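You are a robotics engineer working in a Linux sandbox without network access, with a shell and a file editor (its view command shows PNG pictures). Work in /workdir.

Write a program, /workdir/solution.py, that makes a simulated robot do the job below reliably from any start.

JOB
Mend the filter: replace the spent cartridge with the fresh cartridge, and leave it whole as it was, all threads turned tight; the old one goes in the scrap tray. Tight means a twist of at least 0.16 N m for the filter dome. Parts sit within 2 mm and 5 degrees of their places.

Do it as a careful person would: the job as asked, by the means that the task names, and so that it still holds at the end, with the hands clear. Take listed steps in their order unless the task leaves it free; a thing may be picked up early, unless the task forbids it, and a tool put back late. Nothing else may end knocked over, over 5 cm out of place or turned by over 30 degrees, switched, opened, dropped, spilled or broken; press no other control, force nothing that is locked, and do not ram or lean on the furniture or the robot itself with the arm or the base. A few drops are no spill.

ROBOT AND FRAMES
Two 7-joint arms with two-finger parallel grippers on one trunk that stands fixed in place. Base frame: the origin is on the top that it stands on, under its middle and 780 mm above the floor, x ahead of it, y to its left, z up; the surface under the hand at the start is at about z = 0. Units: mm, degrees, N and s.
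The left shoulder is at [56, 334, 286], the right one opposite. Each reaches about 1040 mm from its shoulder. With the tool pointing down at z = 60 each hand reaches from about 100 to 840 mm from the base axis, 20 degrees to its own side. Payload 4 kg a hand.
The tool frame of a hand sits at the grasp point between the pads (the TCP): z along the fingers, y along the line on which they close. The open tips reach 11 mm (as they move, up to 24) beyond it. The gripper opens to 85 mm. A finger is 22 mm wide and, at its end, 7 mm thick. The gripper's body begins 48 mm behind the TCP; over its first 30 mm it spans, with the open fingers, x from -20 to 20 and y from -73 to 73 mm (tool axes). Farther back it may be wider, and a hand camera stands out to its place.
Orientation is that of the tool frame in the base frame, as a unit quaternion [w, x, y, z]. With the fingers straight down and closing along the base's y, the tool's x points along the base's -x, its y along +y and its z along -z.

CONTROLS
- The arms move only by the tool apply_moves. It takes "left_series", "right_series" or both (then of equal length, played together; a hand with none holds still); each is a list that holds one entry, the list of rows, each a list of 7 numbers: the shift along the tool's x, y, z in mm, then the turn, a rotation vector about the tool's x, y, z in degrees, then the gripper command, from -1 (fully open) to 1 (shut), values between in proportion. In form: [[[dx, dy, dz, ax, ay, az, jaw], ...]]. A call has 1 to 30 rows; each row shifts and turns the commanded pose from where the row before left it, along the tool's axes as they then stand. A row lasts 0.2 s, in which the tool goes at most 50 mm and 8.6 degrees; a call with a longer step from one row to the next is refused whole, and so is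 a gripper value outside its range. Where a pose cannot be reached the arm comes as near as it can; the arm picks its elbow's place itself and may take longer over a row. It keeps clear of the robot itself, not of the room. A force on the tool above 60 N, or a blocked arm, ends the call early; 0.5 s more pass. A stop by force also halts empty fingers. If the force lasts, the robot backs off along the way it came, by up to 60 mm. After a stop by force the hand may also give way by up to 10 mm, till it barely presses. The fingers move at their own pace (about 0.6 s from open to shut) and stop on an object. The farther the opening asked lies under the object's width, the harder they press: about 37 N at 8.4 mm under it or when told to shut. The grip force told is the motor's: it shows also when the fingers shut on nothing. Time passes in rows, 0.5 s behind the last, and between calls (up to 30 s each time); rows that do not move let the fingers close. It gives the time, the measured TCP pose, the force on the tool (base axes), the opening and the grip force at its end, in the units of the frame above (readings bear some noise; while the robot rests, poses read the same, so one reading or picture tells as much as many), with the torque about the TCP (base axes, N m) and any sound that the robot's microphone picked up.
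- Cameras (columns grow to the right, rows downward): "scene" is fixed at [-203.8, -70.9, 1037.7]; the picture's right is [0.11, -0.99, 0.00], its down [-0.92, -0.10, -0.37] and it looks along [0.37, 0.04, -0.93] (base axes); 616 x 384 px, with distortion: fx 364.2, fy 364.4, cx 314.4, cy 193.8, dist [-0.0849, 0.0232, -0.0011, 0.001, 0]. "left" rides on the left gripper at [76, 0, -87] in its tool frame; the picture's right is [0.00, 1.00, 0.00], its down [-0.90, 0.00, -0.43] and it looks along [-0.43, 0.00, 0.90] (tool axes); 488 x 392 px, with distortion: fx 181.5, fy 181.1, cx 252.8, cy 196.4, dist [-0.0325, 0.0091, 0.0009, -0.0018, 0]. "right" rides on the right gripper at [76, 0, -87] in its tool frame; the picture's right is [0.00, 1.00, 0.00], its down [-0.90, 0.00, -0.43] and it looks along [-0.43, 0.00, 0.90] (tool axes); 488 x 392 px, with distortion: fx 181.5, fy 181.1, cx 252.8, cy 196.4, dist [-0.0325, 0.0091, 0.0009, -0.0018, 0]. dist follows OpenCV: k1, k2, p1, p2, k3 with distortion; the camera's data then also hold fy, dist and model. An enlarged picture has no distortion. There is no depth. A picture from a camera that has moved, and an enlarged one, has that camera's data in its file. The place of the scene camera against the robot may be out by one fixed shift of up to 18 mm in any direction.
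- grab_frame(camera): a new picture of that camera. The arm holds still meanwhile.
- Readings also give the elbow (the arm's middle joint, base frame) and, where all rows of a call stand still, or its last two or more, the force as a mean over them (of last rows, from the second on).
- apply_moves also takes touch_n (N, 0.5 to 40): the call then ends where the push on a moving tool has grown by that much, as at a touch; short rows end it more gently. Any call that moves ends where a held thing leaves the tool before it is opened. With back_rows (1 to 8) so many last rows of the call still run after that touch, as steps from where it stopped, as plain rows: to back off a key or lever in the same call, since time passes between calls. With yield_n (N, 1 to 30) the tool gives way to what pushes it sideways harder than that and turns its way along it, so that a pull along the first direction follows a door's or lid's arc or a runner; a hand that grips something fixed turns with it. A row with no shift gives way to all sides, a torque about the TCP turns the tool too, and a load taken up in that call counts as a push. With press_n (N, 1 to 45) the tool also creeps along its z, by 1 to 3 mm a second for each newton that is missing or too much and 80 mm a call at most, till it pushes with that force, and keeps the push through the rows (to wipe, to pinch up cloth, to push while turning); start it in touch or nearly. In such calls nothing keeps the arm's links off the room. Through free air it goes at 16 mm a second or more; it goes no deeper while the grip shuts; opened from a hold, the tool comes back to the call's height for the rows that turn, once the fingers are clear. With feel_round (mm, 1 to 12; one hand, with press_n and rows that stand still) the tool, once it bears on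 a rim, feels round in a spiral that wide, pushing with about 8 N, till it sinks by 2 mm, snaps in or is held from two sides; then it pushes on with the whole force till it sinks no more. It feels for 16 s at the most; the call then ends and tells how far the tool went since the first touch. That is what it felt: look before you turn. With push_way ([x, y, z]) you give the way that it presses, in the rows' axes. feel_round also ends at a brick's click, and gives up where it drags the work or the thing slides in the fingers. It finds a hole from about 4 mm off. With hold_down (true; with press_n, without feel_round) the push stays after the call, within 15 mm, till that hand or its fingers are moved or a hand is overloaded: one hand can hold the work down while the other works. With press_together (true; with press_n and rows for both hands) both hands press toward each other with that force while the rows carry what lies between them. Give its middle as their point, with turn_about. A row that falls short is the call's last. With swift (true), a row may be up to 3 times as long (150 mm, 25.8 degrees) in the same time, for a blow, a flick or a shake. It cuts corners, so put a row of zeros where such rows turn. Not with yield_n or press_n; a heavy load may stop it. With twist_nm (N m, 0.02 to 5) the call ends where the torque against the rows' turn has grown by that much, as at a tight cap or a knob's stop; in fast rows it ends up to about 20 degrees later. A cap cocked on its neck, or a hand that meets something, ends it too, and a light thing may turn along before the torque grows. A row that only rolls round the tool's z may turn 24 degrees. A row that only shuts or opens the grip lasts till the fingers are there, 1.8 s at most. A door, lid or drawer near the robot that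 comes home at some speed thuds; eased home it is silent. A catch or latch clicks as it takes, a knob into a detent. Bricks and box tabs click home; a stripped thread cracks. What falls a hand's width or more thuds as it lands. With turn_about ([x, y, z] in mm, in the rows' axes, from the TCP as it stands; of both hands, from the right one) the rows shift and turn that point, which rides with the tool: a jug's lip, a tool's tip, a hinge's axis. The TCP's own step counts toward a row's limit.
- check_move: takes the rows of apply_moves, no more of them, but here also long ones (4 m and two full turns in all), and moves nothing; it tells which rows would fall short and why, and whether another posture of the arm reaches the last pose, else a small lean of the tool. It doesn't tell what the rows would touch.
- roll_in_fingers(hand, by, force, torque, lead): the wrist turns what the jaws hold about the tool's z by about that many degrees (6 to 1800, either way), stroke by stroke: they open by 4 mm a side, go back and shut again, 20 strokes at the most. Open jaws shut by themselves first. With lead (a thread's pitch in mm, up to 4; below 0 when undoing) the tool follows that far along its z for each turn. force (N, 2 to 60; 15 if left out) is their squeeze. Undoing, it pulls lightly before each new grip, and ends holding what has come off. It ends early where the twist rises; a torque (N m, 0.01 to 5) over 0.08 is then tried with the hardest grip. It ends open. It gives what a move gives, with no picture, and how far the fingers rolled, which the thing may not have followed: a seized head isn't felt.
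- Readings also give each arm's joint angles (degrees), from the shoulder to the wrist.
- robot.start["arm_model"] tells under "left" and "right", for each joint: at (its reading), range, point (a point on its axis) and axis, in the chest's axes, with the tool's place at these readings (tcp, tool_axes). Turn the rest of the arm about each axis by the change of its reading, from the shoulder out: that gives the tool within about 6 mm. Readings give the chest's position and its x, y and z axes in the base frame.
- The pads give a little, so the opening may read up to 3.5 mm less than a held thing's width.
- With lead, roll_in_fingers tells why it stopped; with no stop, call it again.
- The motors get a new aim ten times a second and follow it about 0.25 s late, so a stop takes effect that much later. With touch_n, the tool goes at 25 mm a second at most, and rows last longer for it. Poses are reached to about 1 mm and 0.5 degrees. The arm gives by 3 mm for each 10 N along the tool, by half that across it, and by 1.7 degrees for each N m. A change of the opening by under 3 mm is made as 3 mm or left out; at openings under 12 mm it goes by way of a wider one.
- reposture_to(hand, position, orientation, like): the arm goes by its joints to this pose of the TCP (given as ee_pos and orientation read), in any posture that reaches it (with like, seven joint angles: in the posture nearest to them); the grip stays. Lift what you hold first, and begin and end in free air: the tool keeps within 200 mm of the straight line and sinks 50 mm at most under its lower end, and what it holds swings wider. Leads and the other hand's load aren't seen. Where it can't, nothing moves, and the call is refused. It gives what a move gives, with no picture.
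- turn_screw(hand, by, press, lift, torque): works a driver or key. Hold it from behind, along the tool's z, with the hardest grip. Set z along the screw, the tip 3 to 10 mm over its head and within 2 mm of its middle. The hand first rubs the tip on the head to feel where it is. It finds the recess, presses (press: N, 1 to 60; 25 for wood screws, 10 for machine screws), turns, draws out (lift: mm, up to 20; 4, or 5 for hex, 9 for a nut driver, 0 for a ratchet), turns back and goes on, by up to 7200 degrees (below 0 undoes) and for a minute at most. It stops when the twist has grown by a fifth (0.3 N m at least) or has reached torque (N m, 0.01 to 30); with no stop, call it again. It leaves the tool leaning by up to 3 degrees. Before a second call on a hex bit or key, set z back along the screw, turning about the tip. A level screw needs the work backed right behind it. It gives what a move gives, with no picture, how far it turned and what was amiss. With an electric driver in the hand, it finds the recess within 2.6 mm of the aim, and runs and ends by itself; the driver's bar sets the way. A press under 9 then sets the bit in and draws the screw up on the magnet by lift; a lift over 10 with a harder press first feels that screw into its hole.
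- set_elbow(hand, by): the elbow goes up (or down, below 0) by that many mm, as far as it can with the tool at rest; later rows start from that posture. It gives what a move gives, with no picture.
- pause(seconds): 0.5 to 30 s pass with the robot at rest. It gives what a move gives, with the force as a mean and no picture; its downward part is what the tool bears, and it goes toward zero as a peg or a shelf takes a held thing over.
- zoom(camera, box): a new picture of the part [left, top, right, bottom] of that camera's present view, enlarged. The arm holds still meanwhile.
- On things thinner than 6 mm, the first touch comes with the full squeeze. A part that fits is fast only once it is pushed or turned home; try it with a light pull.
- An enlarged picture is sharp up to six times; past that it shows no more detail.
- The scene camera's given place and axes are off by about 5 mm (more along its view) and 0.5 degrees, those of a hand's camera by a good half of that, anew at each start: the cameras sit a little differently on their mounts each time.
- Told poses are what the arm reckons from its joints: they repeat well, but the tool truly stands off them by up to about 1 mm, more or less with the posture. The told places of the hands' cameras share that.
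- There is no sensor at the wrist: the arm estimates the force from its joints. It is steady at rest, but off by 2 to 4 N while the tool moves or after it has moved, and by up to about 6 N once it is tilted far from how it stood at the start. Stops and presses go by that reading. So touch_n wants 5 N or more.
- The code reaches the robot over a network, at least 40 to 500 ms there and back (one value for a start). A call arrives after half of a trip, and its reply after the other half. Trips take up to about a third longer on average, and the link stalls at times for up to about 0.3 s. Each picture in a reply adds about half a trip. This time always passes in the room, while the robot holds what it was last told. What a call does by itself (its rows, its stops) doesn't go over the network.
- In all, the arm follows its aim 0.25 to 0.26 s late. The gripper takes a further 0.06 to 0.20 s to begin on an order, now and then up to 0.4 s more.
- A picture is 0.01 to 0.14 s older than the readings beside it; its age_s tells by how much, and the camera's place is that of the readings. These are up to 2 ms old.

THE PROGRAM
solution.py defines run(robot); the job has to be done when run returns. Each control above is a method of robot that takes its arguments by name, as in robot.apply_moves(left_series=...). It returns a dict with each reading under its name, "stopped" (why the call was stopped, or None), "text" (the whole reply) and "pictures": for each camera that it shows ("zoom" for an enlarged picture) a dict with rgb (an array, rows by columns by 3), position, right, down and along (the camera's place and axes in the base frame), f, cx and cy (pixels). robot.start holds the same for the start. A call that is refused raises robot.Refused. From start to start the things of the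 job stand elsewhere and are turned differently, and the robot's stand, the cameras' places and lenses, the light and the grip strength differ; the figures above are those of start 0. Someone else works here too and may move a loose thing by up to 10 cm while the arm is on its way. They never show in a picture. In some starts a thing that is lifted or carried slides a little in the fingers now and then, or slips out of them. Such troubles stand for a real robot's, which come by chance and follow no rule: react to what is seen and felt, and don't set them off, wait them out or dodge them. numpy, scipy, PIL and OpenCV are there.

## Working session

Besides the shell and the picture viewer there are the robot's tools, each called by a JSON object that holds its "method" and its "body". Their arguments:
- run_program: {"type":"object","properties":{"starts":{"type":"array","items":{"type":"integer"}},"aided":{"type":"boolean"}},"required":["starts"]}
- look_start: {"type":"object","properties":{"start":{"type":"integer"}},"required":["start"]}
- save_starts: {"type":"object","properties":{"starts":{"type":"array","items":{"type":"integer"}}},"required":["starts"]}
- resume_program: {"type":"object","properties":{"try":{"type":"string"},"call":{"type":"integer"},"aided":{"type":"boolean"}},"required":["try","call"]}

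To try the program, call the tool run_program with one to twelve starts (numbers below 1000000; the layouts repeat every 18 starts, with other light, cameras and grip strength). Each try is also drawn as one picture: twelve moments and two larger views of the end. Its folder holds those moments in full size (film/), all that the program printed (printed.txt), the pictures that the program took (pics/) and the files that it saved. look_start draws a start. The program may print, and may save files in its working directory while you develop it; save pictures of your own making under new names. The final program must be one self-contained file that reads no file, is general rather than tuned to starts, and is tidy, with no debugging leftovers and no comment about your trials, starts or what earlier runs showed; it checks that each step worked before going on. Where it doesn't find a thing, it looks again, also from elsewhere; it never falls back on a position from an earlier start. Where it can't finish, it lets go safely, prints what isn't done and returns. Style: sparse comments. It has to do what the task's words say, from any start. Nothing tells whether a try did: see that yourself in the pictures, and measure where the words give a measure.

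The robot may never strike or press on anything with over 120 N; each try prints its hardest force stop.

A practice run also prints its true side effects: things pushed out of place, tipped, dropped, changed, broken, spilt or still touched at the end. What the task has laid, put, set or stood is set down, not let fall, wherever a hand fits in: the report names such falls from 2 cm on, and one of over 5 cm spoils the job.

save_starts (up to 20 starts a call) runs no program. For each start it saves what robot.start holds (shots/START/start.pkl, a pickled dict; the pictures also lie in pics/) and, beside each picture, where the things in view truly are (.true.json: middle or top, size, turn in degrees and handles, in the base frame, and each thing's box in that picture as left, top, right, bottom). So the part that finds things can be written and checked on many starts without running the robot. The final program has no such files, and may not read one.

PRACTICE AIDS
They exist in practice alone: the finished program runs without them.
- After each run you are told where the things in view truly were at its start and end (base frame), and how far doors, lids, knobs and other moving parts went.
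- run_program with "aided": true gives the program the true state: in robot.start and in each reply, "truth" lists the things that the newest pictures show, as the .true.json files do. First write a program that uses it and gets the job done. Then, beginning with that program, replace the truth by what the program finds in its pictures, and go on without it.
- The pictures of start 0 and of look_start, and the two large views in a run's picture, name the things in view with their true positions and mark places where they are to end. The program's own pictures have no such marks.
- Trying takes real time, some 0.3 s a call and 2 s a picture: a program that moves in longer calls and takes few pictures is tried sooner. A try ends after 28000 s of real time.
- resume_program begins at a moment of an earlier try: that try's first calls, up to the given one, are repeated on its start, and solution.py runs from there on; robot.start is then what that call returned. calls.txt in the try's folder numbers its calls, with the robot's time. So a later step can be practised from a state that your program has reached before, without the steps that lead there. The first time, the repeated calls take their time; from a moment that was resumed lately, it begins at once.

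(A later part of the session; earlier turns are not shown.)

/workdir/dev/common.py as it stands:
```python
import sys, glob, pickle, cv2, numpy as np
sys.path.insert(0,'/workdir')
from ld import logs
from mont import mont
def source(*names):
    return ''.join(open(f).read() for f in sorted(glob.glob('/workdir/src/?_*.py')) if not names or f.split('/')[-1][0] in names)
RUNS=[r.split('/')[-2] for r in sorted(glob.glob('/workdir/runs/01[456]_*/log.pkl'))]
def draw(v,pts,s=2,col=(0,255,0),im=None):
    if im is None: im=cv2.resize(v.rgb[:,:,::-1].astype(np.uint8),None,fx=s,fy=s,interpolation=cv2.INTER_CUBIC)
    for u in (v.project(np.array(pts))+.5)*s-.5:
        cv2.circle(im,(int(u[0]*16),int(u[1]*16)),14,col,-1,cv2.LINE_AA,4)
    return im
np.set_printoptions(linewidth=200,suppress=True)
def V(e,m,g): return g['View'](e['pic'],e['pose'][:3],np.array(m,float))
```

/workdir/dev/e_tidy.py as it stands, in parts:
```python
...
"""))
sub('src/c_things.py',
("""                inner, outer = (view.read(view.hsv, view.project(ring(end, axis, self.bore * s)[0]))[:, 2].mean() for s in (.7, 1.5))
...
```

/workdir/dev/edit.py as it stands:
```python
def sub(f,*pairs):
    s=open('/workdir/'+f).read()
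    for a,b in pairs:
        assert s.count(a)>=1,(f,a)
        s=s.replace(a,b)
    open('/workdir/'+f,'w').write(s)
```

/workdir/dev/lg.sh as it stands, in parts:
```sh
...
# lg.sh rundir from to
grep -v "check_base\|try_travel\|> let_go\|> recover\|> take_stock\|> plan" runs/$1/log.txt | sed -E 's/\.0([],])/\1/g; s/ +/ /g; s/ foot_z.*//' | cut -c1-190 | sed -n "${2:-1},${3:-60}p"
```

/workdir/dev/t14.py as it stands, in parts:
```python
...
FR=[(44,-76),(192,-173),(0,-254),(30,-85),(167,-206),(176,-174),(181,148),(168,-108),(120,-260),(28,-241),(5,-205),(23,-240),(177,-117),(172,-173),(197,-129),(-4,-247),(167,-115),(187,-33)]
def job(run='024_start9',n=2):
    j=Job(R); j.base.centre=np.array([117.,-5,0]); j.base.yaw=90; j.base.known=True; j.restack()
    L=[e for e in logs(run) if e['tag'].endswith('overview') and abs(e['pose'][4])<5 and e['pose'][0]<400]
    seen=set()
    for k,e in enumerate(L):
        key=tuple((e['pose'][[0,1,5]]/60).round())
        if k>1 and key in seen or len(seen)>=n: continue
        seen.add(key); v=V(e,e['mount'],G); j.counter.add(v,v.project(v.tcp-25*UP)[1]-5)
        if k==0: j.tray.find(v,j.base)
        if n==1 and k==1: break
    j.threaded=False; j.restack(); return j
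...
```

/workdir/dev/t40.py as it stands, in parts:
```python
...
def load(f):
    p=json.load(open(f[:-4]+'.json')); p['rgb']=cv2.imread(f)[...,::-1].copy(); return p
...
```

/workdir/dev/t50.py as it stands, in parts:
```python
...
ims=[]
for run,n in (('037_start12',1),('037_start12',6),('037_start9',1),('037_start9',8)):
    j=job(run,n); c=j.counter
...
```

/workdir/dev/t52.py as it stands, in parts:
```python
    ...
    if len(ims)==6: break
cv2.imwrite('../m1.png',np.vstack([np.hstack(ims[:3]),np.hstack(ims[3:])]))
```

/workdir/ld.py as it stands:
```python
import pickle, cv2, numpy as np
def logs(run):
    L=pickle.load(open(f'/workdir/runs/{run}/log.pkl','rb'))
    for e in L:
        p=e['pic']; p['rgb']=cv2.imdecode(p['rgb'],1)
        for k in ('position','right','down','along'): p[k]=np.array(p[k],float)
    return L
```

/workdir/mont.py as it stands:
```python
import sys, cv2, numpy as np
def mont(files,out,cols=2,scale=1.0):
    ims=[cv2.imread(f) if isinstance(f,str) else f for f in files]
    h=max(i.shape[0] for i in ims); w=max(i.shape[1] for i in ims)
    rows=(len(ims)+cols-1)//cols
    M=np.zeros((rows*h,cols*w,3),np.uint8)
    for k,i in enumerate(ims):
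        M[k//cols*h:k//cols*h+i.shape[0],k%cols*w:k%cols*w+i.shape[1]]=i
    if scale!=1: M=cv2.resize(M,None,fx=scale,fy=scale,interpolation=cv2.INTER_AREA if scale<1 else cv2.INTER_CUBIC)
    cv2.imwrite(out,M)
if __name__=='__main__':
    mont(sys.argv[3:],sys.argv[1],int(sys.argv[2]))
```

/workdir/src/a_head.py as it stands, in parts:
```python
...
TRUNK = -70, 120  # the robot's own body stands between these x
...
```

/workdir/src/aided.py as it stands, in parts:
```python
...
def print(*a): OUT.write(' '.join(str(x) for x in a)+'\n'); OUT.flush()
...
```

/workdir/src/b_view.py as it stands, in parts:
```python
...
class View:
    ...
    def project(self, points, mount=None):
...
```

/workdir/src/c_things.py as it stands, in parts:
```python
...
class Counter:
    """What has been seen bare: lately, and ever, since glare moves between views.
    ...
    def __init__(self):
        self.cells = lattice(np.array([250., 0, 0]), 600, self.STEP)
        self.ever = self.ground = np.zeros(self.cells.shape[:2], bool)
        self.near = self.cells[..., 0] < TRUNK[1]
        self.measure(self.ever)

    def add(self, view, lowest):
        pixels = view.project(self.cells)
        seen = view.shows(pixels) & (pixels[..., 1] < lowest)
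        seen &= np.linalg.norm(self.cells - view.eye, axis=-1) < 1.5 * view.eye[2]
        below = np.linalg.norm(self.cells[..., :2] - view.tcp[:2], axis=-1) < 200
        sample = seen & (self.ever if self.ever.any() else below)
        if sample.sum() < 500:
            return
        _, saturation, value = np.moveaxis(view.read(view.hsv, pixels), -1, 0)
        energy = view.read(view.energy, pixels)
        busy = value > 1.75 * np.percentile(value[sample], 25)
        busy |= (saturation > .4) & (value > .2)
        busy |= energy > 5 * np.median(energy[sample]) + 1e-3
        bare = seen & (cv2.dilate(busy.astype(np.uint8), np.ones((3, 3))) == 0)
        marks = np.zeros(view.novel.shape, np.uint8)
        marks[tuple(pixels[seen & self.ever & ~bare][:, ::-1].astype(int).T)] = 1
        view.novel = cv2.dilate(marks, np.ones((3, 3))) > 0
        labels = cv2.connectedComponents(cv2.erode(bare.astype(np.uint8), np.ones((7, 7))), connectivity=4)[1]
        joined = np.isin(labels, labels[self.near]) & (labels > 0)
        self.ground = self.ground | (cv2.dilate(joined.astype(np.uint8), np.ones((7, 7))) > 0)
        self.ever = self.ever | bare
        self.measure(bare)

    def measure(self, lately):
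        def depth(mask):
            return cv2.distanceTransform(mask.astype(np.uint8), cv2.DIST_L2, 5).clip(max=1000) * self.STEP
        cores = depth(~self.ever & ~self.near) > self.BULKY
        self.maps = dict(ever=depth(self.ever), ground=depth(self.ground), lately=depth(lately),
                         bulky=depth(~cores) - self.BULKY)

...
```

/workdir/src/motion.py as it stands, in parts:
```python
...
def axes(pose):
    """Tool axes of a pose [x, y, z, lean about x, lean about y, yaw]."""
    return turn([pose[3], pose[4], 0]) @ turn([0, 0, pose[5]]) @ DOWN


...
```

{"method": "run_program", "body": {"starts": [9,12,1,3,6,14,0,17], "aided": true}}

```text
start 9: the program ran to its end; ended at 1529 s after 1049 calls; force stops 0; side effects: none; picture: runs/038_start9/film.png
truly, at the start (base frame, mm): fresh cartridge middle [28.0, -241.0, 31.0], turned -103.0 degrees; filter dome middle [117.0, -5.0, 79.0], turned -90.0 degrees; filter scrap top [87.0, 200.0, 4.0], turned -90.0 degrees; cleaner plug middle [648.0, -350.0, 150.0], turned -90.0 degrees; filter leaflet middle [357.0, -245.0, 115.0], turned -90.0 degrees; cleaner lid middle [498.0, -500.0, 124.0], turned to -0.0 degrees (shut 0.0, open 95.0); kitchen scale middle [335.0, 15.0, 9.0], turned -86.0 degrees; rinsing bowl middle [320.0, 220.0, 40.0], turned -90.0 degrees; measuring jug middle [560.0, 220.0, 73.0], turned 78.0 degrees; cleaner cord middle [616.0, -377.0, 36.0]; funnel middle [555.0, 10.0, 63.0], turned -65.0 degrees; kitchen scale tare button middle [253.0, -46.0, 19.0], slid to -0.0 (shut 0.0, open 2.0); ultrasonic cleaner middle [490.0, -500.0, 61.0], turned -90.0 degrees; cleaner power button middle [402.0, -525.0, 59.0], slid to -0.0 (shut 0.0, open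 2.0); filter base middle [117.0, 6.0, 19.0], turned -90.0 degrees; wide tarry glass bowl middle [300.0, -490.0, 27.0], turned -90.0 degrees
truly, at the end (base frame, mm): filter dome middle [118.0, -6.0, 79.0], turned -168.0 degrees; spent cartridge middle [86.0, 181.0, 35.0], turned -44.0 degrees; filter scrap top [87.0, 200.0, 4.0], turned -90.0 degrees; cleaner lid middle [498.0, -500.0, 124.0], turned to -0.0 degrees (shut 0.0, open 95.0); filter base middle [118.0, 5.0, 19.0], turned -93.0 degrees; kitchen scale tare button middle [253.0, -46.0, 19.0], slid to -0.0 (shut 0.0, open 2.0); cleaner plug middle [648.0, -350.0, 150.0], turned -90.0 degrees; bottle cap middle [470.0, -700.0, 143.0], turned -90.0 degrees; cartridge stand middle [97.0, -175.0, 9.0], turned -90.0 degrees; ultrasonic cleaner middle [490.0, -500.0, 61.0], turned -90.0 degrees; kitchen scale middle [335.0, 15.0, 9.0], turned -86.0 degrees; scrap tray middle [87.0, 200.0, 14.0], turned -90.0 degrees; wide tarry glass bowl middle [300.0, -490.0, 27.0], turned -90.0 degrees; monitor plug middle [648.0, -720.0, 150.0], turned -90.0 degrees; bottle of cleaning alcohol middle [470.0, -700.0, 74.0], turned -90.0 degrees; cleaner cord middle [616.0, -377.0, 36.0]
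truly, parts that move: cleaner lid turns from 0 (shut) to 95 (open) degrees: -0 at the start, -0 to -0 on the way, -0 at the end; kitchen scale tare button slides from 0 (shut) to 2 (open) mm: -0 at the start, -0 to -0 on the way, -0 at the end; cleaner power button slides from 0 (shut) to 2 (open) mm: -0 at the start, -0 to -0 on the way, -0 at the end; glass cleaner bottle trigger turns from 0 (shut) to 20 (open) degrees: -0 at the start, -0 to -0 on the way, -0 at the end
646 Setback: the dome slipped out of the fingers (on purpose)
1020 Setback: the dome slipped out of the fingers
1528 Done: the fresh cartridge is in, the dome is tight, and the spent cartridge is in the tray.

start 12: the program ran to its end; ended at 2036 s after 1037 calls; force stops 1, the hardest at 60 N; side effects: filter stand was pushed out of place; downstem was pushed out of place; picture: runs/038_start12/film.png
truly, at the start (base frame, mm): fresh cartridge middle [177.0, -117.0, 31.0], turned 130.0 degrees; filter dome middle [117.0, -5.0, 79.0], turned -90.0 degrees; filter scrap top [87.0, 200.0, 4.0], turned -90.0 degrees; measuring jug middle [560.0, 220.0, 73.0], turned 78.0 degrees; filter leaflet middle [357.0, -245.0, 115.0], turned -90.0 degrees; funnel middle [555.0, 10.0, 63.0], turned -65.0 degrees; rinsing bowl middle [320.0, 220.0, 40.0], turned -90.0 degrees; kitchen scale middle [335.0, 15.0, 9.0], turned -86.0 degrees; cleaner plug middle [648.0, -350.0, 150.0], turned -90.0 degrees; kitchen scale tare button middle [253.0, -46.0, 19.0], slid to -0.0 (shut 0.0, open 2.0); cleaner cord middle [616.0, -377.0, 36.0]; cleaner lid middle [498.0, -500.0, 124.0], turned to -0.0 degrees (shut 0.0, open 95.0); filter base middle [117.0, 6.0, 19.0], turned -90.0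 degrees; cartridge stand middle [97.0, -175.0, 9.0], turned -90.0 degrees; tarry glass downstem middle [238.0, -404.0, 8.0], turned -97.0 degrees; ultrasonic cleaner middle [490.0, -500.0, 61.0], turned -90.0 degrees
truly, at the end (base frame, mm): fresh cartridge middle [116.0, -5.0, 53.0], turned -171.0 degrees; brass screen middle [116.0, -6.0, 89.0], turned -92.0 degrees; filter dome middle [164.0, 63.0, 35.0], turned -156.0 degrees; spent cartridge middle [84.0, 183.0, 35.0], turned -53.0 degrees; filter scrap top [87.0, 200.0, 4.0], turned -90.0 degrees; filter leaflet middle [215.0, -218.0, 115.0], turned -52.0 degrees; cartridge stand middle [61.0, -211.0, 9.0], turned -52.0 degrees; filter base middle [117.0, 6.0, 19.0], turned -90.0 degrees; kitchen scale tare button middle [236.0, -25.0, 19.0], slid to -0.0 (shut 0.0, open 2.0); cleaner lid middle [498.0, -500.0, 124.0], turned to -0.0 degrees (shut 0.0, open 95.0); cleaner plug middle [648.0, -350.0, 150.0], turned -90.0 degrees; bottle cap middle [470.0, -700.0, 143.0], turned -90.0 degrees; cleaner power button middle [402.0, -525.0, 59.0], slid to -0.0 (shut 0.0, open 2.0); kitchen scale middle [325.0, 24.0, 9.0], turned -94.0 degrees; ultrasonic cleaner middle [490.0, -500.0, 61.0], turned -90.0 degrees; tarry glass downstem middle [228.0, -406.0, 8.0], turned -66.0 degrees
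truly, parts that move: kitchen scale tare button slides from 0 (shut) to 2 (open) mm: -0 at the start, -0 to -0 on the way, -0 at the end; cleaner lid turns from 0 (shut) to 95 (open) degrees: -0 at the start, -0 to -0 on the way, -0 at the end; cleaner power button slides from 0 (shut) to 2 (open) mm: -0 at the start, -0 to -0 on the way, -0 at the end
574 Setback: the dome slipped out of the fingers (on purpose)
833 Setback: the dome is not where it was seen
1166 Setback: the dome is not where it was seen
1438 Setback: the dome is not where it was seen
1825 Setback: stopped in row 8 (right hand): the force on the tool passed its limit at 60 N (the readings are from 
1867 Setback: the dome is not where it was seen
2030 Setback: the dome is not where it was seen
2036 Not done: the dome is not screwed back on

start 1: the program ran to its end; ended at 1408 s after 935 calls; force stops 0; side effects: none; picture: runs/038_start1/film.png
truly, at the start (base frame, mm): fresh cartridge middle [192.0, -173.0, 31.0], turned 30.0 degrees; filter dome middle [117.0, -5.0, 79.0], turned -90.0 degrees; filter scrap top [87.0, 200.0, 4.0], turned -90.0 degrees; measuring jug middle [560.0, 220.0, 73.0], turned 78.0 degrees; filter leaflet middle [357.0, -245.0, 115.0], turned -90.0 degrees; rinsing bowl middle [320.0, 220.0, 40.0], turned -90.0 degrees; cleaner plug middle [648.0, -350.0, 150.0], turned -90.0 degrees; funnel middle [555.0, 10.0, 63.0], turned -65.0 degrees; kitchen scale tare button middle [253.0, -46.0, 19.0], slid to -0.0 (shut 0.0, open 2.0); kitchen scale middle [335.0, 15.0, 9.0], turned -86.0 degrees; cleaner lid middle [498.0, -500.0, 124.0], turned to -0.0 degrees (shut 0.0, open 95.0); cleaner cord middle [616.0, -377.0, 36.0]; tarry glass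 downstem middle [238.0, -404.0, 8.0], turned -97.0 degrees; ultrasonic cleaner middle [490.0, -500.0, 61.0], turned -90.0 degrees
truly, at the end (base frame, mm): filter dome middle [116.0, -4.0, 79.0], turned -159.0 degrees; spent cartridge middle [90.0, 180.0, 35.0], turned -154.0 degrees; filter scrap top [87.0, 200.0, 4.0], turned -90.0 degrees; filter base middle [117.0, 7.0, 19.0], turned -93.0 degrees; kitchen scale tare button middle [253.0, -46.0, 19.0], slid to -0.0 (shut 0.0, open 2.0); cartridge stand middle [97.0, -175.0, 9.0], turned -90.0 degrees; kitchen scale middle [335.0, 15.0, 9.0], turned -86.0 degrees; scrap tray middle [87.0, 200.0, 14.0], turned -90.0 degrees; filter leaflet middle [357.0, -245.0, 115.0], turned -90.0 degrees; rinsing bowl middle [336.0, 234.0, 40.0], turned -92.0 degrees; measuring jug middle [560.0, 220.0, 73.0], turned 78.0 degrees
truly, parts that move: kitchen scale tare button slides from 0 (shut) to 2 (open) mm: -0 at the start, -0 to -0 on the way, -0 at the end; cleaner lid turns from 0 (shut) to 95 (open) degrees: -0 at the start, -0 to -0 on the way, -0 at the end; top desk drawer unit drawer slides from 0 (shut) to 405 (open) mm: 0 at the start, 0 to 0 on the way, 0 at the end
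280 Setback: the dome slipped out of the fingers (on purpose)
729 Setback: the dome is not where it was seen
1407 Done: the fresh cartridge is in, the dome is tight, and the spent cartridge is in the tray.

start 3: the program ran to its end; ended at 1600 s after 1104 calls; force stops 1, the hardest at 60 N; side effects: none; picture: runs/038_start3/film.png
truly, at the start (base frame, mm): fresh cartridge middle [30.0, -85.0, 31.0], turned 151.0 degrees; filter dome middle [117.0, -5.0, 79.0], turned -90.0 degrees; filter scrap top [87.0, 200.0, 4.0], turned -90.0 degrees; filter leaflet middle [357.0, -245.0, 115.0], turned -90.0 degrees; rinsing bowl middle [320.0, 220.0, 40.0], turned -90.0 degrees; measuring jug middle [560.0, 220.0, 73.0], turned 78.0 degrees; cleaner plug middle [648.0, -350.0, 150.0], turned -90.0 degrees; funnel middle [555.0, 10.0, 63.0], turned -65.0 degrees; kitchen scale middle [335.0, 15.0, 9.0], turned -86.0 degrees; kitchen scale tare button middle [253.0, -46.0, 19.0], slid to -0.0 (shut 0.0, open 2.0); cleaner cord middle [616.0, -377.0, 36.0]; cleaner lid middle [498.0, -500.0, 124.0], turned to -0.0 degrees (shut 0.0, open 95.0); scrap tray middle [87.0, 200.0, 14.0], turned -90.0 degrees
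truly, at the end (base frame, mm): filter dome middle [118.0, -4.0, 79.0], turned 146.0 degrees; spent cartridge middle [85.0, 182.0, 35.0], turned -64.0 degrees; filter scrap top [87.0, 200.0, 4.0], turned -90.0 degrees; cleaner lid middle [498.0, -500.0, 124.0], turned to -0.0 degrees (shut 0.0, open 95.0); filter base middle [118.0, 7.0, 19.0], turned -90.0 degrees; kitchen scale tare button middle [235.0, -23.0, 19.0], slid to -0.0 (shut 0.0, open 2.0); cleaner plug middle [648.0, -350.0, 150.0], turned -90.0 degrees; bottle cap middle [470.0, -700.0, 143.0], turned -90.0 degrees; ultrasonic cleaner middle [490.0, -500.0, 61.0], turned -90.0 degrees; cartridge stand middle [87.0, -182.0, 9.0], turned -84.0 degrees; kitchen scale middle [324.0, 27.0, 9.0], turned -93.0 degrees; scrap tray middle [87.0, 200.0, 14.0], turned -90.0 degrees; wide tarry glass bowl middle [300.0, -490.0, 27.0], turned -90.0 degrees; monitor plug middle [648.0, -720.0, 150.0], turned -90.0 degrees; filter leaflet middle [440.0, -230.0, 115.0], turned -93.0 degrees; bottle of cleaning alcohol middle [470.0, -700.0, 74.0], turned -90.0 degrees
truly, parts that move: kitchen scale tare button slides from 0 (shut) to 2 (open) mm: -0 at the start, -0 to -0 on the way, -0 at the end; cleaner lid turns from 0 (shut) to 95 (open) degrees: -0 at the start, -0 to -0 on the way, -0 at the end; cleaner power button slides from 0 (shut) to 2 (open) mm: -0 at the start, -0 to -0 on the way, -0 at the end
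574 Setback: the dome slipped out of the fingers (on purpose)
917 Setback: stopped in row 8 (right hand): the force on the tool passed its limit at 60 N (the readings are from 
938 Setback: the right arm is held back
942 Setback: the right arm is held back
965 Setback: the dome is not where it was seen
1600 Done: the fresh cartridge is in, the dome is tight, and the spent cartridge is in the tray.

start 6: the program ran to its end; ended at 1132 s after 976 calls; force stops 0; side effects: none; picture: runs/038_start6/film.png
truly, at the start (base frame, mm): fresh cartridge middle [181.0, 148.0, 31.0], turned -157.0 degrees; filter dome middle [117.0, -5.0, 79.0], turned -90.0 degrees; filter scrap top [87.0, 200.0, 4.0], turned -90.0 degrees; kitchen scale middle [335.0, 15.0, 9.0], turned -86.0 degrees; kitchen scale tare button middle [253.0, -46.0, 19.0], slid to -0.0 (shut 0.0, open 2.0); funnel middle [555.0, 10.0, 63.0], turned -65.0 degrees; filter leaflet middle [357.0, -245.0, 115.0], turned -90.0 degrees; rinsing bowl middle [320.0, 220.0, 40.0], turned -90.0 degrees; measuring jug middle [560.0, 220.0, 73.0], turned 78.0 degrees; filter base middle [117.0, 6.0, 19.0], turned -90.0 degrees
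truly, at the end (base frame, mm): filter dome middle [118.0, -5.0, 79.0], turned 102.0 degrees; spent cartridge middle [89.0, 179.0, 35.0], turned -35.0 degrees; filter scrap top [87.0, 200.0, 4.0], turned -90.0 degrees; cleaner lid middle [498.0, -500.0, 124.0], turned to -0.0 degrees (shut 0.0, open 95.0); filter base middle [118.0, 6.0, 19.0], turned -91.0 degrees; kitchen scale tare button middle [253.0, -46.0, 19.0], slid to -0.0 (shut 0.0, open 2.0); cleaner plug middle [648.0, -350.0, 150.0], turned -90.0 degrees; bottle cap middle [470.0, -700.0, 143.0], turned -90.0 degrees; cleaner power button middle [402.0, -525.0, 59.0], slid to -0.0 (shut 0.0, open 2.0); cartridge stand middle [97.0, -175.0, 9.0], turned -90.0 degrees; ultrasonic cleaner middle [490.0, -500.0, 61.0], turned -90.0 degrees; kitchen scale middle [335.0, 15.0, 9.0], turned -86.0 degrees; scrap tray middle [87.0, 200.0, 14.0], turned -90.0 degrees; wide tarry glass bowl middle [300.0, -490.0, 27.0], turned -90.0 degrees; monitor plug middle [648.0, -720.0, 150.0], turned -90.0 degrees; cleaner cord middle [616.0, -377.0, 36.0]
truly, parts that move: kitchen scale tare button slides from 0 (shut) to 2 (open) mm: -0 at the start, -0 to -0 on the way, -0 at the end; cleaner lid turns from 0 (shut) to 95 (open) degrees: -0 at the start, -0 to -0 on the way, -0 at the end; cleaner power button slides from 0 (shut) to 2 (open) mm: -0 at the start, -0 to -0 on the way, -0 at the end
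256 Setback: the dome slipped out of the fingers (on purpose)
1132 Done: the fresh cartridge is in, the dome is tight, and the spent cartridge is in the tray.

start 14: the program ran to its end; ended at 1460 s after 843 calls; force stops 0; side effects: none; picture: runs/038_start14/film.png
truly, at the start (base frame, mm): fresh cartridge middle [197.0, -129.0, 31.0], turned -110.0 degrees; filter dome middle [117.0, -5.0, 79.0], turned -90.0 degrees; filter scrap top [87.0, 200.0, 4.0], turned -90.0 degrees; measuring jug middle [560.0, 220.0, 73.0], turned 78.0 degrees; filter leaflet middle [357.0, -245.0, 115.0], turned -90.0 degrees; rinsing bowl middle [320.0, 220.0, 40.0], turned -90.0 degrees; cleaner plug middle [648.0, -350.0, 150.0], turned -90.0 degrees; funnel middle [555.0, 10.0, 63.0], turned -65.0 degrees; kitchen scale middle [335.0, 15.0, 9.0], turned -86.0 degrees; kitchen scale tare button middle [253.0, -46.0, 19.0], slid to -0.0 (shut 0.0, open 2.0); cleaner lid middle [498.0, -500.0, 124.0], turned to -0.0 degrees (shut 0.0, open 95.0); cleaner cord middle [616.0, -377.0, 36.0]
truly, at the end (base frame, mm): filter dome middle [117.0, -4.0, 79.0], turned -151.0 degrees; spent cartridge middle [95.0, 187.0, 35.0], turned -54.0 degrees; filter scrap top [86.0, 202.0, 4.0], turned -90.0 degrees; filter base middle [118.0, 7.0, 19.0], turned -93.0 degrees; kitchen scale tare button middle [253.0, -46.0, 19.0], slid to -0.0 (shut 0.0, open 2.0); cartridge stand middle [97.0, -175.0, 9.0], turned -90.0 degrees; kitchen scale middle [335.0, 15.0, 9.0], turned -86.0 degrees; scrap tray middle [86.0, 202.0, 14.0], turned -90.0 degrees; rinsing bowl middle [322.0, 217.0, 40.0], turned -87.0 degrees; filter leaflet middle [357.0, -245.0, 115.0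], turned -90.0 degrees; measuring jug middle [560.0, 220.0, 73.0], turned 78.0 degrees
truly, parts that move: kitchen scale tare button slides from 0 (shut) to 2 (open) mm: -0 at the start, -0 to -0 on the way, -0 at the end; cleaner lid turns from 0 (shut) to 95 (open) degrees: -0 at the start, -0 to -0 on the way, -0 at the end
705 Setback: the dome slipped out of the fingers (on purpose)
980 Setback: the dome is not standing where it was put
1459 Done: the fresh cartridge is in, the dome is tight, and the spent cartridge is in the tray.

start 0: the program ran to its end; ended at 1048 s after 846 calls; force stops 0; side effects: none; picture: runs/038_start0/film.png
truly, at the start (base frame, mm): fresh cartridge middle [44.0, -76.0, 31.0], turned -62.0 degrees; filter dome middle [117.0, -5.0, 79.0], turned -90.0 degrees; filter scrap top [87.0, 200.0, 4.0], turned -90.0 degrees; measuring jug middle [560.0, 220.0, 73.0], turned 78.0 degrees; filter leaflet middle [357.0, -245.0, 115.0], turned -90.0 degrees; funnel middle [555.0, 10.0, 63.0], turned -65.0 degrees; rinsing bowl middle [320.0, 220.0, 40.0], turned -90.0 degrees; kitchen scale middle [335.0, 15.0, 9.0], turned -86.0 degrees; cleaner plug middle [648.0, -350.0, 150.0], turned -90.0 degrees; kitchen scale tare button middle [253.0, -46.0, 19.0], slid to -0.0 (shut 0.0, open 2.0); cleaner cord middle [616.0, -377.0, 36.0]; cleaner lid middle [498.0, -500.0, 124.0], turned to -0.0 degrees (shut 0.0, open 95.0)
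truly, at the end (base frame, mm): filter dome middle [116.0, -5.0, 79.0], turned 2.0 degrees; spent cartridge middle [87.0, 184.0, 35.0], turned -63.0 degrees; filter scrap top [87.0, 200.0, 4.0], turned -90.0 degrees; filter base middle [116.0, 6.0, 19.0], turned -90.0 degrees; kitchen scale tare button middle [253.0, -46.0, 19.0], slid to -0.0 (shut 0.0, open 2.0); cartridge stand middle [97.0, -175.0, 9.0], turned -90.0 degrees; kitchen scale middle [335.0, 15.0, 9.0], turned -86.0 degrees; scrap tray middle [87.0, 200.0, 14.0], turned -90.0 degrees; rinsing bowl middle [320.0, 220.0, 40.0], turned -90.0 degrees; filter leaflet middle [357.0, -245.0, 115.0], turned -90.0 degrees; measuring jug middle [560.0, 220.0, 73.0], turned 78.0 degrees
truly, parts that move: kitchen scale tare button slides from 0 (shut) to 2 (open) mm: -0 at the start, -0 to -0 on the way, -0 at the end; cleaner lid turns from 0 (shut) to 95 (open) degrees: -0 at the start, -0 to -0 on the way, -0 at the end; glass cleaner bottle trigger turns from 0 (shut) to 20 (open) degrees: -0 at the start, -0 to -0 on the way, -0 at the end
249 Setback: the dome slipped out of the fingers (on purpose)
1048 Done: the fresh cartridge is in, the dome is tight, and the spent cartridge is in the tray.

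start 17: the program ran to its end; ended at 834 s after 576 calls; force stops 0; side effects: none; picture: runs/038_start17/film.png
truly, at the start (base frame, mm): fresh cartridge middle [187.0, -33.0, 31.0], turned -179.0 degrees; filter dome middle [117.0, -5.0, 79.0], turned -90.0 degrees; filter scrap top [87.0, 200.0, 4.0], turned -90.0 degrees; measuring jug middle [560.0, 220.0, 73.0], turned 78.0 degrees; filter leaflet middle [357.0, -245.0, 115.0], turned -90.0 degrees; kitchen scale middle [335.0, 15.0, 9.0], turned -86.0 degrees; kitchen scale tare button middle [253.0, -46.0, 19.0], slid to -0.0 (shut 0.0, open 2.0); rinsing bowl middle [320.0, 220.0, 40.0], turned -90.0 degrees; funnel middle [555.0, 10.0, 63.0], turned -65.0 degrees; filter base middle [117.0, 6.0, 19.0], turned -90.0 degrees; cleaner plug middle [648.0, -350.0, 150.0], turned -90.0 degrees; cartridge stand middle [97.0, -175.0, 9.0], turned -90.0 degrees
truly, at the end (base frame, mm): fresh cartridge middle [118.0, -5.0, 53.0], turned -156.0 degrees; brass screen middle [118.0, -4.0, 89.0], turned -127.0 degrees; filter dome middle [259.0, 136.0, 31.0], turned 161.0 degrees; spent cartridge middle [84.0, 182.0, 35.0], turned -63.0 degrees; filter scrap top [87.0, 200.0, 4.0], turned -90.0 degrees; filter base middle [117.0, 6.0, 19.0], turned -90.0 degrees; kitchen scale tare button middle [253.0, -46.0, 19.0], slid to -0.0 (shut 0.0, open 2.0); cartridge stand middle [97.0, -175.0, 9.0], turned -90.0 degrees; kitchen scale middle [335.0, 15.0, 9.0], turned -86.0 degrees; scrap tray middle [87.0, 200.0, 14.0], turned -90.0 degrees; rinsing bowl middle [320.0, 220.0, 40.0], turned -90.0 degrees; filter leaflet middle [357.0, -245.0, 115.0], turned -90.0 degrees; measuring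 jug middle [560.0, 220.0, 73.0], turned 78.0 degrees
truly, parts that move: kitchen scale tare button slides from 0 (shut) to 2 (open) mm: -0 at the start, -0 to -0 on the way, -0 at the end
459 Setback: the brass screen is not where it was seen
568 Setback: the dome slipped out of the fingers (on purpose)
620 Setback: neither hand could take the dome where it was
672 Setback: neither hand could take the dome where it was
727 Setback: neither hand could take the dome where it was
779 Setback: neither hand could take the dome where it was
829 Setback: neither hand could take the dome where it was
834 Not done: the dome is not screwed back on
```

```bash
cd /workdir && f(){ sed -E 's/\.0([],])/\1/g; s/ +/ /g; s/ foot_z.*//' | cut -c1-200; }; for s in 3 12; do echo == $s; n=$(grep -n "stopped:" runs/038_start$s/log.txt | head -1 | cut -d: -f1); sed -n "$((n-12)),$((n+14))p" runs/038_start$s/log.txt | f; done
```

```text
== 3
 878 - sight dome [269.4, 13.9, 46] [-1, 0, -0.03] = (-0.06, [269.7, 12.2, 46], [-1, -0.02, -0.03]) TRUE mid [242, 14, 42] tilt 90
 881 - sight dome [269.7, 12.2, 46] [-1, -0.02, -0.03] = (-0.05, [269.7, 12.7, 46], [-1, -0.03, -0.03]) TRUE mid [242, 14, 42] tilt 90
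 883 - sight dome [428.5, -65.9, 46] [-1, 0, -0.03] = (-0.05, [430, -67.7, 28], [-1, -0, -0.03]) TRUE mid [242, 14, 42] tilt 90
 886 - sight dome [430, -67.7, 28] [-1, -0, -0.03] = (-0.02, [430, -74.4, 28], [-1, 0, -0.03]) TRUE mid [242, 14, 42] tilt 90
 888 - sight dome [407.6, -65.5, 28] [-0.97, 0.26, -0.03] = (0.02, [411.3, -67.1, 46], [-1, 0, -0.03]) TRUE mid [242, 14, 42] tilt 90
 891 - sight dome [411.3, -67.1, 46] [-1, 0, -0.03] = (0.06, [412.2, -52.1, 28], [-1, -0, -0.03]) TRUE mid [242, 14, 42] tilt 90
 891 > take dome seat
 891 > plan dome seat
 898 - try_travel [130, 0, 300, 0, 0, 0] = True j [99, 5, 24, 103, -2, 72, -75]
 905 - swing (450, 470, 380) (-20, 14, 0, 74, 0, 92) = None j [-19, 13, 0, 77, 0, 89, 20] [449.5, 469.9, 379.6, -0.1, 0, 0.1]
 912 - swing (150, 0, 380) (70, 5, 0, 88, 0, 87) = None j [70, 4, -3, 89, 0, 87, -74] [150.2, -0.1, 379.8, 0, 0.1, 0.1]
 912 < plan = (clear, [403.2, -52.2, 42.7, 0, 0, 0.2], load(slant -92 foot [ 9. -0. 14.7])) 
 914 stopped: stopped in row 8 (right hand): the force on the tool passed its limit at 60 N (the readings are from after the stop); the commanded pose is now the me
 917 PRINT Setback: stopped in row 8 (right hand): the force on the tool passed its limit at 60 N (the readings are from after the stop); the commanded pose is now the measured one
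 917 > recover
 917 > let_go
 920 > take_stock
 924 - try_travel [117.8, -4.2, 195, 0, 0, -0.3] = True j [75, 11, -4, 116, 0, 51, -80]
 925 - check_base = (0.31, -0.32) 0.94 [117.8, -4.5, 0] -90.1 TRUE yaw -90.0
 928 - sight brass [117.8, -4.5, 77] [0, 0, 1] = (0.25, [117.7, -4.6, 77], [0, 0, 1]) TRUE mid [117, -5, 89] tilt 0
 928 > take dome seat
 928 > plan dome seat
 928 < plan = (clear, [403.2, -52.2, 42.7, 0, 0, 0.2], load(slant -92 foot [ 9. -0. 14.7])) 
 938 PRINT Setback: the right arm is held back
 938 > recover
 938 > let_go
 942 PRINT Setback: the right arm is held back
== 12
 1782 - sight dome [118.7, 17.5, 28] [0.71, 0.71, -0.03] = (-0.04, [112.7, 28.5, 47.7], [0.75, 0.6, -0.28]) TRUE mid [164, 63, 35] tilt 118
 1786 - sight dome [112.7, 28.5, 47.7] [0.75, 0.6, -0.28] = (-0.03, [113.9, 28.7, 47.7], [0.75, 0.6, -0.28]) TRUE mid [164, 63, 35] tilt 118
 1788 - sight dome [426, -36.2, 46] [-1, 0, -0.03] = (-0.06, [424.5, -39.7, 46], [-1, 0, -0.03]) TRUE mid [164, 63, 35] tilt 118
 1792 - sight dome [424.5, -39.7, 46] [-1, 0, -0.03] = (-0.06, [424.4, -39.6, 46], [-1, 0, -0.03]) TRUE mid [164, 63, 35] tilt 118
 1794 - sight dome [402.4, -67.9, 28] [-0.97, 0.26, -0.03] = (0.08, [406.1, -73, 46], [-1, 0, -0.03]) TRUE mid [164, 63, 35] tilt 118
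 1797 - sight dome [406.1, -73, 46] [-1, 0, -0.03] = (0.06, [406.7, -57.6, 28], [-1, -0, -0.03]) TRUE mid [164, 63, 35] tilt 118
 1797 > take dome seat
 1797 > plan dome seat
 1804 - try_travel [130, 0, 300, 0, 0, 0] = True j [96, 5, 20, 102, -1, 72, -75]
 1812 - swing (450, 470, 380) (-20, 14, 0, 74, 0, 92) = None j [-17, 13, 2, 77, 0, 89, 20] [450.3, 469.9, 380, 0.3, 0.2, -0.1]
 1818 - swing (150, 0, 380) (70, 5, 0, 88, 0, 87) = None j [70, 3, -4, 89, 0, 87, -74] [149.2, -0.5, 379.8, 0.1, 0.1, 0]
 1818 < plan = (clear, [397.7, -57.7, 42.7, 0, 0, 0.2], load(slant -92 foot [ 9. -0. 14.7])) 
 1823 stopped: stopped in row 8 (right hand): the force on the tool passed its limit at 60 N (the readings are from after the stop); the commanded pose is now the me
 1825 PRINT Setback: stopped in row 8 (right hand): the force on the tool passed its limit at 60 N (the readings are from after the stop); the commanded pose is now the measured one
 1825 > recover
 1825 > let_go
 1829 > take_stock
 1835 - try_travel [117.1, -3.9, 195, 0, 0, -0.4] = True j [74, 11, -6, 116, 1, 51, -81]
 1836 - check_base = (1.02, -0.43) 0.68 [117.1, -4.9, 0] -90.5 TRUE yaw -90.0
 1839 - sight brass [117.1, -4.9, 77] [0, 0, 1] = (0.25, [116.7, -6.2, 77], [0, 0, 1]) TRUE mid [117, -6, 89] tilt 0
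 1839 > take dome seat
 1839 > plan dome seat
 1844 - try_travel [130, 0, 300, 0, 0, 0] = True j [71, 5, -6, 102, 0, 72, -78]
 1852 - swing (450, -470, 380) (-20, 14, 0, 74, 0, 92) = None j [-19, 13, 0, 77, 0, 89, 20] [450.2, -470.3, 380.2, -0, -0.1, 0.2]
 1859 - swing (150, 0, 380) (70, 5, 0, 88, 0, 87) = None j [64, 4, -10, 89, 0, 86, -75] [149.8, -0.2, 380.4, -0.3, -0, -0.1]
 1859 < plan = (clear, [397.7, -57.7, 42.7, 0, 0, 0.2], load(slant -92 foot [ 9. -0. 14.7])) 
 1866 - try_travel [397.7, -57.7, 110, 0, 0, 0.2] = True j [51, 39, 3, 88, -2, 52, -46]
```

```bash
cd /workdir && f(){ sed -E 's/\.0([],])/\1/g; s/ +/ /g; s/ foot_z.*//' | cut -c1-200; }; for s in 1 14; do echo == $s; n=$(grep -n DROPPED runs/038_start$s/log.txt | cut -d: -f1); sed -n "$n,\$p" runs/038_start$s/log.txt | grep -i "plan =\|PRINT\|DROPPED\|feel .*dome\|take \|put \|lower\|sight dome.*False" | f | head -40; done
```

```text
== 1
 280 DROPPED dome [146, 73.1, 133.8]
 280 PRINT Setback: the dome slipped out of the fingers (on purpose)
 413 > take brass aside
 413 < plan = (aside, [117.3, -5.3, 111, 0, 0, 9.4], load(slant 0 foot [ 0. 0. 34.])) 
 436 < take = aside 
 436 > put aside
 448 > lower [187.6, -54.5, 0] -55.21 aside
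 472 > take spent tray
 472 < plan = (tray, [117.6, -4.5, 78, 0, 0, 9.4], load(slant 0 foot [ 0. 0. 56.])) 
 496 < take = tray 
 496 > put tray
 508 > lower [91.6, 180, 4] -53.96 tray
 531 > take fresh seat
 576 < plan = (seat, [191.9, -172.5, 56, 0, 0, -55], load(slant 0 foot [ 0. 0. 56.])) 
 600 < take = seat 
 600 > put seat
 612 > lower [117.1, -2.9, 22] 0.23 seat
 640 > take brass seat
 640 < plan = (seat, [187.3, -54.3, 34, 0, 0, -61.3], load(slant 0 foot [ 0. 0. 34.])) 
 663 < take = seat 
 663 > put seat
 679 > lower [116.9, -3.3, 77] 0.24 seat
 700 > take dome seat
 721 < plan = (clear, [194.5, 186.7, 41.9, 0, 0, 43], load(slant -92 foot [32. -0. 13.9])) 
 729 - sight dome [217.9, 208.5, 28] [-0.73, -0.68, -0.03] False = (-0.18, [231.3, 208.8, 46], [-0.78, -0.63, -0.03]) TRUE mid [212, 123, 26] tilt 92
 729 PRINT Setback: the dome is not where it was seen
 804 > take dome seat
 820 < plan = (aside, [197.2, 111.6, 33.2, 0, 30, -142.1], load(slant 62 foot [-65.3 0. 43.7])) 
 831 - sight dome [259.2, 159.8, 28] [-0.79, -0.61, -0.03] False = (0.19, [259.2, 162.7, 28], [-0.78, -0.63, -0.03]) TRUE mid [212, 123, 26] tilt 92
 849 < take = aside 
 849 > put aside
 875 > lower [197.7, -74.8, 0] 29.11 aside
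 905 > take dome seat
 930 < plan = (seat, [199.2, -72.9, 83, 0, 0, 1.3], load(slant 0 foot [ 0. 0. 83.])) 
 936 - sight dome [199.2, -72.9, 0] [0, 0, 1] False = (0.20, [198.1, -75.3, 0], [0, 0, 1]) TRUE mid [197, -75, 59] tilt 0
 955 < take = seat 
 955 > put seat
 967 > lower [117.6, -4.7, 26] 9.39 seat
 1407 PRINT Done: the fresh cartridge is in, the dome is tight, and the spent cartridge is in the tray.
== 14
 705 DROPPED dome [122, 3.8, 131]
 705 PRINT Setback: the dome slipped out of the fingers (on purpose)
 781 > take dome seat
 781 < plan = (clear, [199.6, 158.2, 34.4, 0, 0, 35.7], load(slant 92 foot [-74. 0. 6.4])) 
 815 - sight dome [139.6, 115, 28] [0.81, 0.58, -0.03] False = (0.06, [142.4, 117, 28], [0.81, 0.59, -0.03]) TRUE mid [188, 149, 25] tilt 92
 833 < take = clear 
 833 > put clear
 849 > lower [187.1, -113.5, 0] 89.27 clear
 874 > take dome seat
 874 < plan = (aside, [186.6, -94.3, 31.8, 0, -45, -90.4], load(slant -47 foot [54.1 -0. 59.5])) 
 887 - sight dome [186.1, -174.6, 28] [0.01, 1, -0.03] False = (0.12, [186.9, -175.7, 28], [0.01, 1, -0.03]) TRUE mid [187, -117, 26] tilt 92
 917 < take = aside 
 917 > put aside
 949 > lower [177.1, 86.5, 0] 173.94 aside
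 980 PRINT Setback: the dome is not standing where it was put
 1009 > take dome seat
 1009 < plan = (seat, [155.9, 88.1, 83, 0, 0, 46.7], load(slant 0 foot [ 0. 0. 83.])) 
 1020 - sight dome [155.9, 88.1, 0] [0, 0, 1] False = (0.21, [155.8, 88.7, 0], [0, 0, 1]) TRUE mid [156, 87, 59] tilt 0
 1041 < take = seat 
 1041 > put seat
 1056 > lower [116.9, -3.9, 26] -20.46 seat
 1459 PRINT Done: the fresh cartridge is in, the dome is tight, and the spent cartridge is in the tray.
```

```bash
cd /workdir/dev && cat > t54.py <<'E'
from common import *
for run in sys.argv[1:]:
    last={}
    for e in logs(run):
        for n in ('rinsing bowl','filter leaflet','kitchen scale','cartridge stand'):
            t=e['truth'].get(n)
            if t and last.get(n)!=t['centre']:
                if n in last: print(run,round(e['time']),n,t['centre'],e['tag'][-30:],e['pose'].round())
                last[n]=t['centre']
E
python t54.py 038_start1 038_start14 038_start3; python - <<'E'
import pickle,glob,json
for t in json.load(open(glob.glob('/workdir/shots/0/pics/*scene*.true.json')[0])):
    print(t) if t['name'] in ('rinsing bowl','filter leaflet','kitchen scale','measuring jug','funnel') else 0
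E
```

```text
038_start1 852 rinsing bowl [336.0, 234.0, 40.0] step/put/look_in_hand [ 199.  113.   81.    0.   30. -141.]
038_start14 837 rinsing bowl [321.0, 221.0, 41.0] step/put/look_in_hand [202. 161.  82.   0.   0.  36.]
038_start14 849 rinsing bowl [322.0, 217.0, 40.0] step/put/look_in_hand [188. -98.  82.   0.   0.  89.]
038_start3 925 filter leaflet [261.0, -213.0, 122.0] e_stock/over_filter/check_base [117.  -4. 195.   0.   0.  -0.]
038_start3 925 kitchen scale [322.0, 25.0, 9.0] e_stock/over_filter/check_base [117.  -4. 195.   0.   0.  -0.]
038_start3 925 cartridge stand [87.0, -182.0, 9.0] e_stock/over_filter/check_base [117.  -4. 195.   0.   0.  -0.]
038_start3 952 filter leaflet [367.0, -224.0, 115.0] e_stock/over_filter/check_base [118.  -4. 195.   0.   0.   0.]
038_start3 952 kitchen scale [324.0, 27.0, 9.0] e_stock/over_filter/check_base [118.  -4. 195.   0.   0.   0.]
038_start3 965 filter leaflet [440.0, -230.0, 115.0] step/take/approach/sight [402. -52. 110.  -0.   0.   0.]Traceback (most recent call last):
  File "<stdin>", line 3, in <module>
TypeError: string indices must be integers, not 'str'
```

```bash
cd /workdir && python - <<'E'
import sys; sys.path.insert(0,'dev')
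from edit import sub
sub('src/c_things.py',("""        self.near = self.cells[..., 0] < TRUNK[1]
""","""        self.near, self.votes = self.cells[..., 0] < TRUNK[1], np.zeros(self.ever.shape, int)
"""),("""        self.ever = self.ever | bare
""","""        self.ever, self.votes = self.ever | bare, self.votes + 2 * bare - seen
"""),("cores = depth(~self.ever & ~self.near) > self.BULKY","cores = depth((~self.ever | (self.votes < 0)) & ~self.near) > self.BULKY"))
E
cd dev && cat > t55.py <<'E'
from t14 import *
ims=[]
for run,tmax in (('038_start3',300),('038_start3',892),('038_start12',1798),('038_start1',820),('037_start12',793),('038_start17',620)):
    c=Counter(); n=0
    for e in logs(run):
        if e['tag'].endswith('overview') and e['time']<tmax:
            v=V(e,e['mount'],G); c.add(v,v.project(v.tcp+25*axes(e['pose'])[:,2])[1]-5); n+=1
    im=np.zeros(c.ever.shape+(3,),np.uint8); im[c.ever]=(90,90,90); im[c.ground]=(0,130,0); im[c.maps['bulky']<28]+=np.array((0,0,70),np.uint8); im[c.maps['bulky']<0]=(0,0,220)
    im=cv2.resize(im,None,fx=2,fy=2,interpolation=cv2.INTER_NEAREST)
    def px(p): return tuple(int(v) for v in ((np.array(p[:2])-c.cells[0,0,:2])/3*2)[::-1])
    cv2.circle(im,px((320,220)),60,(255,255,255)); cv2.rectangle(im,px((270,-80)),px((444,-410)),(255,255,255))
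    for f in FR: cv2.circle(im,px(f),10,(255,255,0))
    cv2.circle(im,px((117,-5)),18,(0,255,255)); cv2.circle(im,px((400,-55)),5,(255,0,255),-1)
    im=np.ascontiguousarray(im[::-1,::-1][200:600,170:650]); cv2.putText(im,f'{run} {n}',(5,390),0,.5,(255,255,255)); ims.append(im)
cv2.imwrite('../m1.png',np.vstack([np.hstack(ims[:3]),np.hstack(ims[3:])]))
E
python t55.py; python - <<'E'
import json,glob
d=json.load(open(glob.glob('/workdir/shots/0/pics/*scene*.true.json')[0]))
for t in (d if isinstance(d,list) else d.get('things',d.values())):
    if isinstance(t,list):
        for u in t:
            if isinstance(u,dict) and u['name'] in ('rinsing bowl','filter leaflet','kitchen scale','measuring jug','funnel'): print(u)
    elif isinstance(t,dict) and t.get('name') in ('rinsing bowl','filter leaflet','kitchen scale','measuring jug','funnel'): print(t)
E
```

```text
{'name': 'measuring jug', 'centre': [560.0, 220.0, 73.0], 'size': [173.0, 120.0, 145.0], 'yaw': 78.0, 'tilt': 0, 'foot_top_z': [0.0, 145.0], 'handles': [[577.0, 299.0, 80.0]], 'box': [223, 48, 274, 105]}
{'name': 'filter leaflet', 'centre': [357.0, -245.0, 115.0], 'size': [330.0, 173.0, 231.0], 'yaw': -90.0, 'tilt': 0, 'foot_top_z': [0.0, 231.0], 'box': [335, 95, 468, 186]}
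{'name': 'funnel', 'centre': [555.0, 10.0, 63.0], 'size': [135.0, 115.0, 125.0], 'yaw': -65.0, 'tilt': 0, 'foot_top_z': [0.0, 125.0], 'box': [296, 72, 335, 112]}
{'name': 'rinsing bowl', 'centre': [320.0, 220.0, 40.0], 'size': [194.0, 194.0, 81.0], 'yaw': -90.0, 'tilt': 0, 'foot_top_z': [0.0, 81.0], 'box': [228, 113, 269, 169]}
{'name': 'kitchen scale', 'centre': [335.0, 15.0, 9.0], 'size': [170.0, 220.0, 18.0], 'yaw': -86.0, 'tilt': 0, 'foot_top_z': [0.0, 18.0], 'box': [277, 122, 334, 186]}
```

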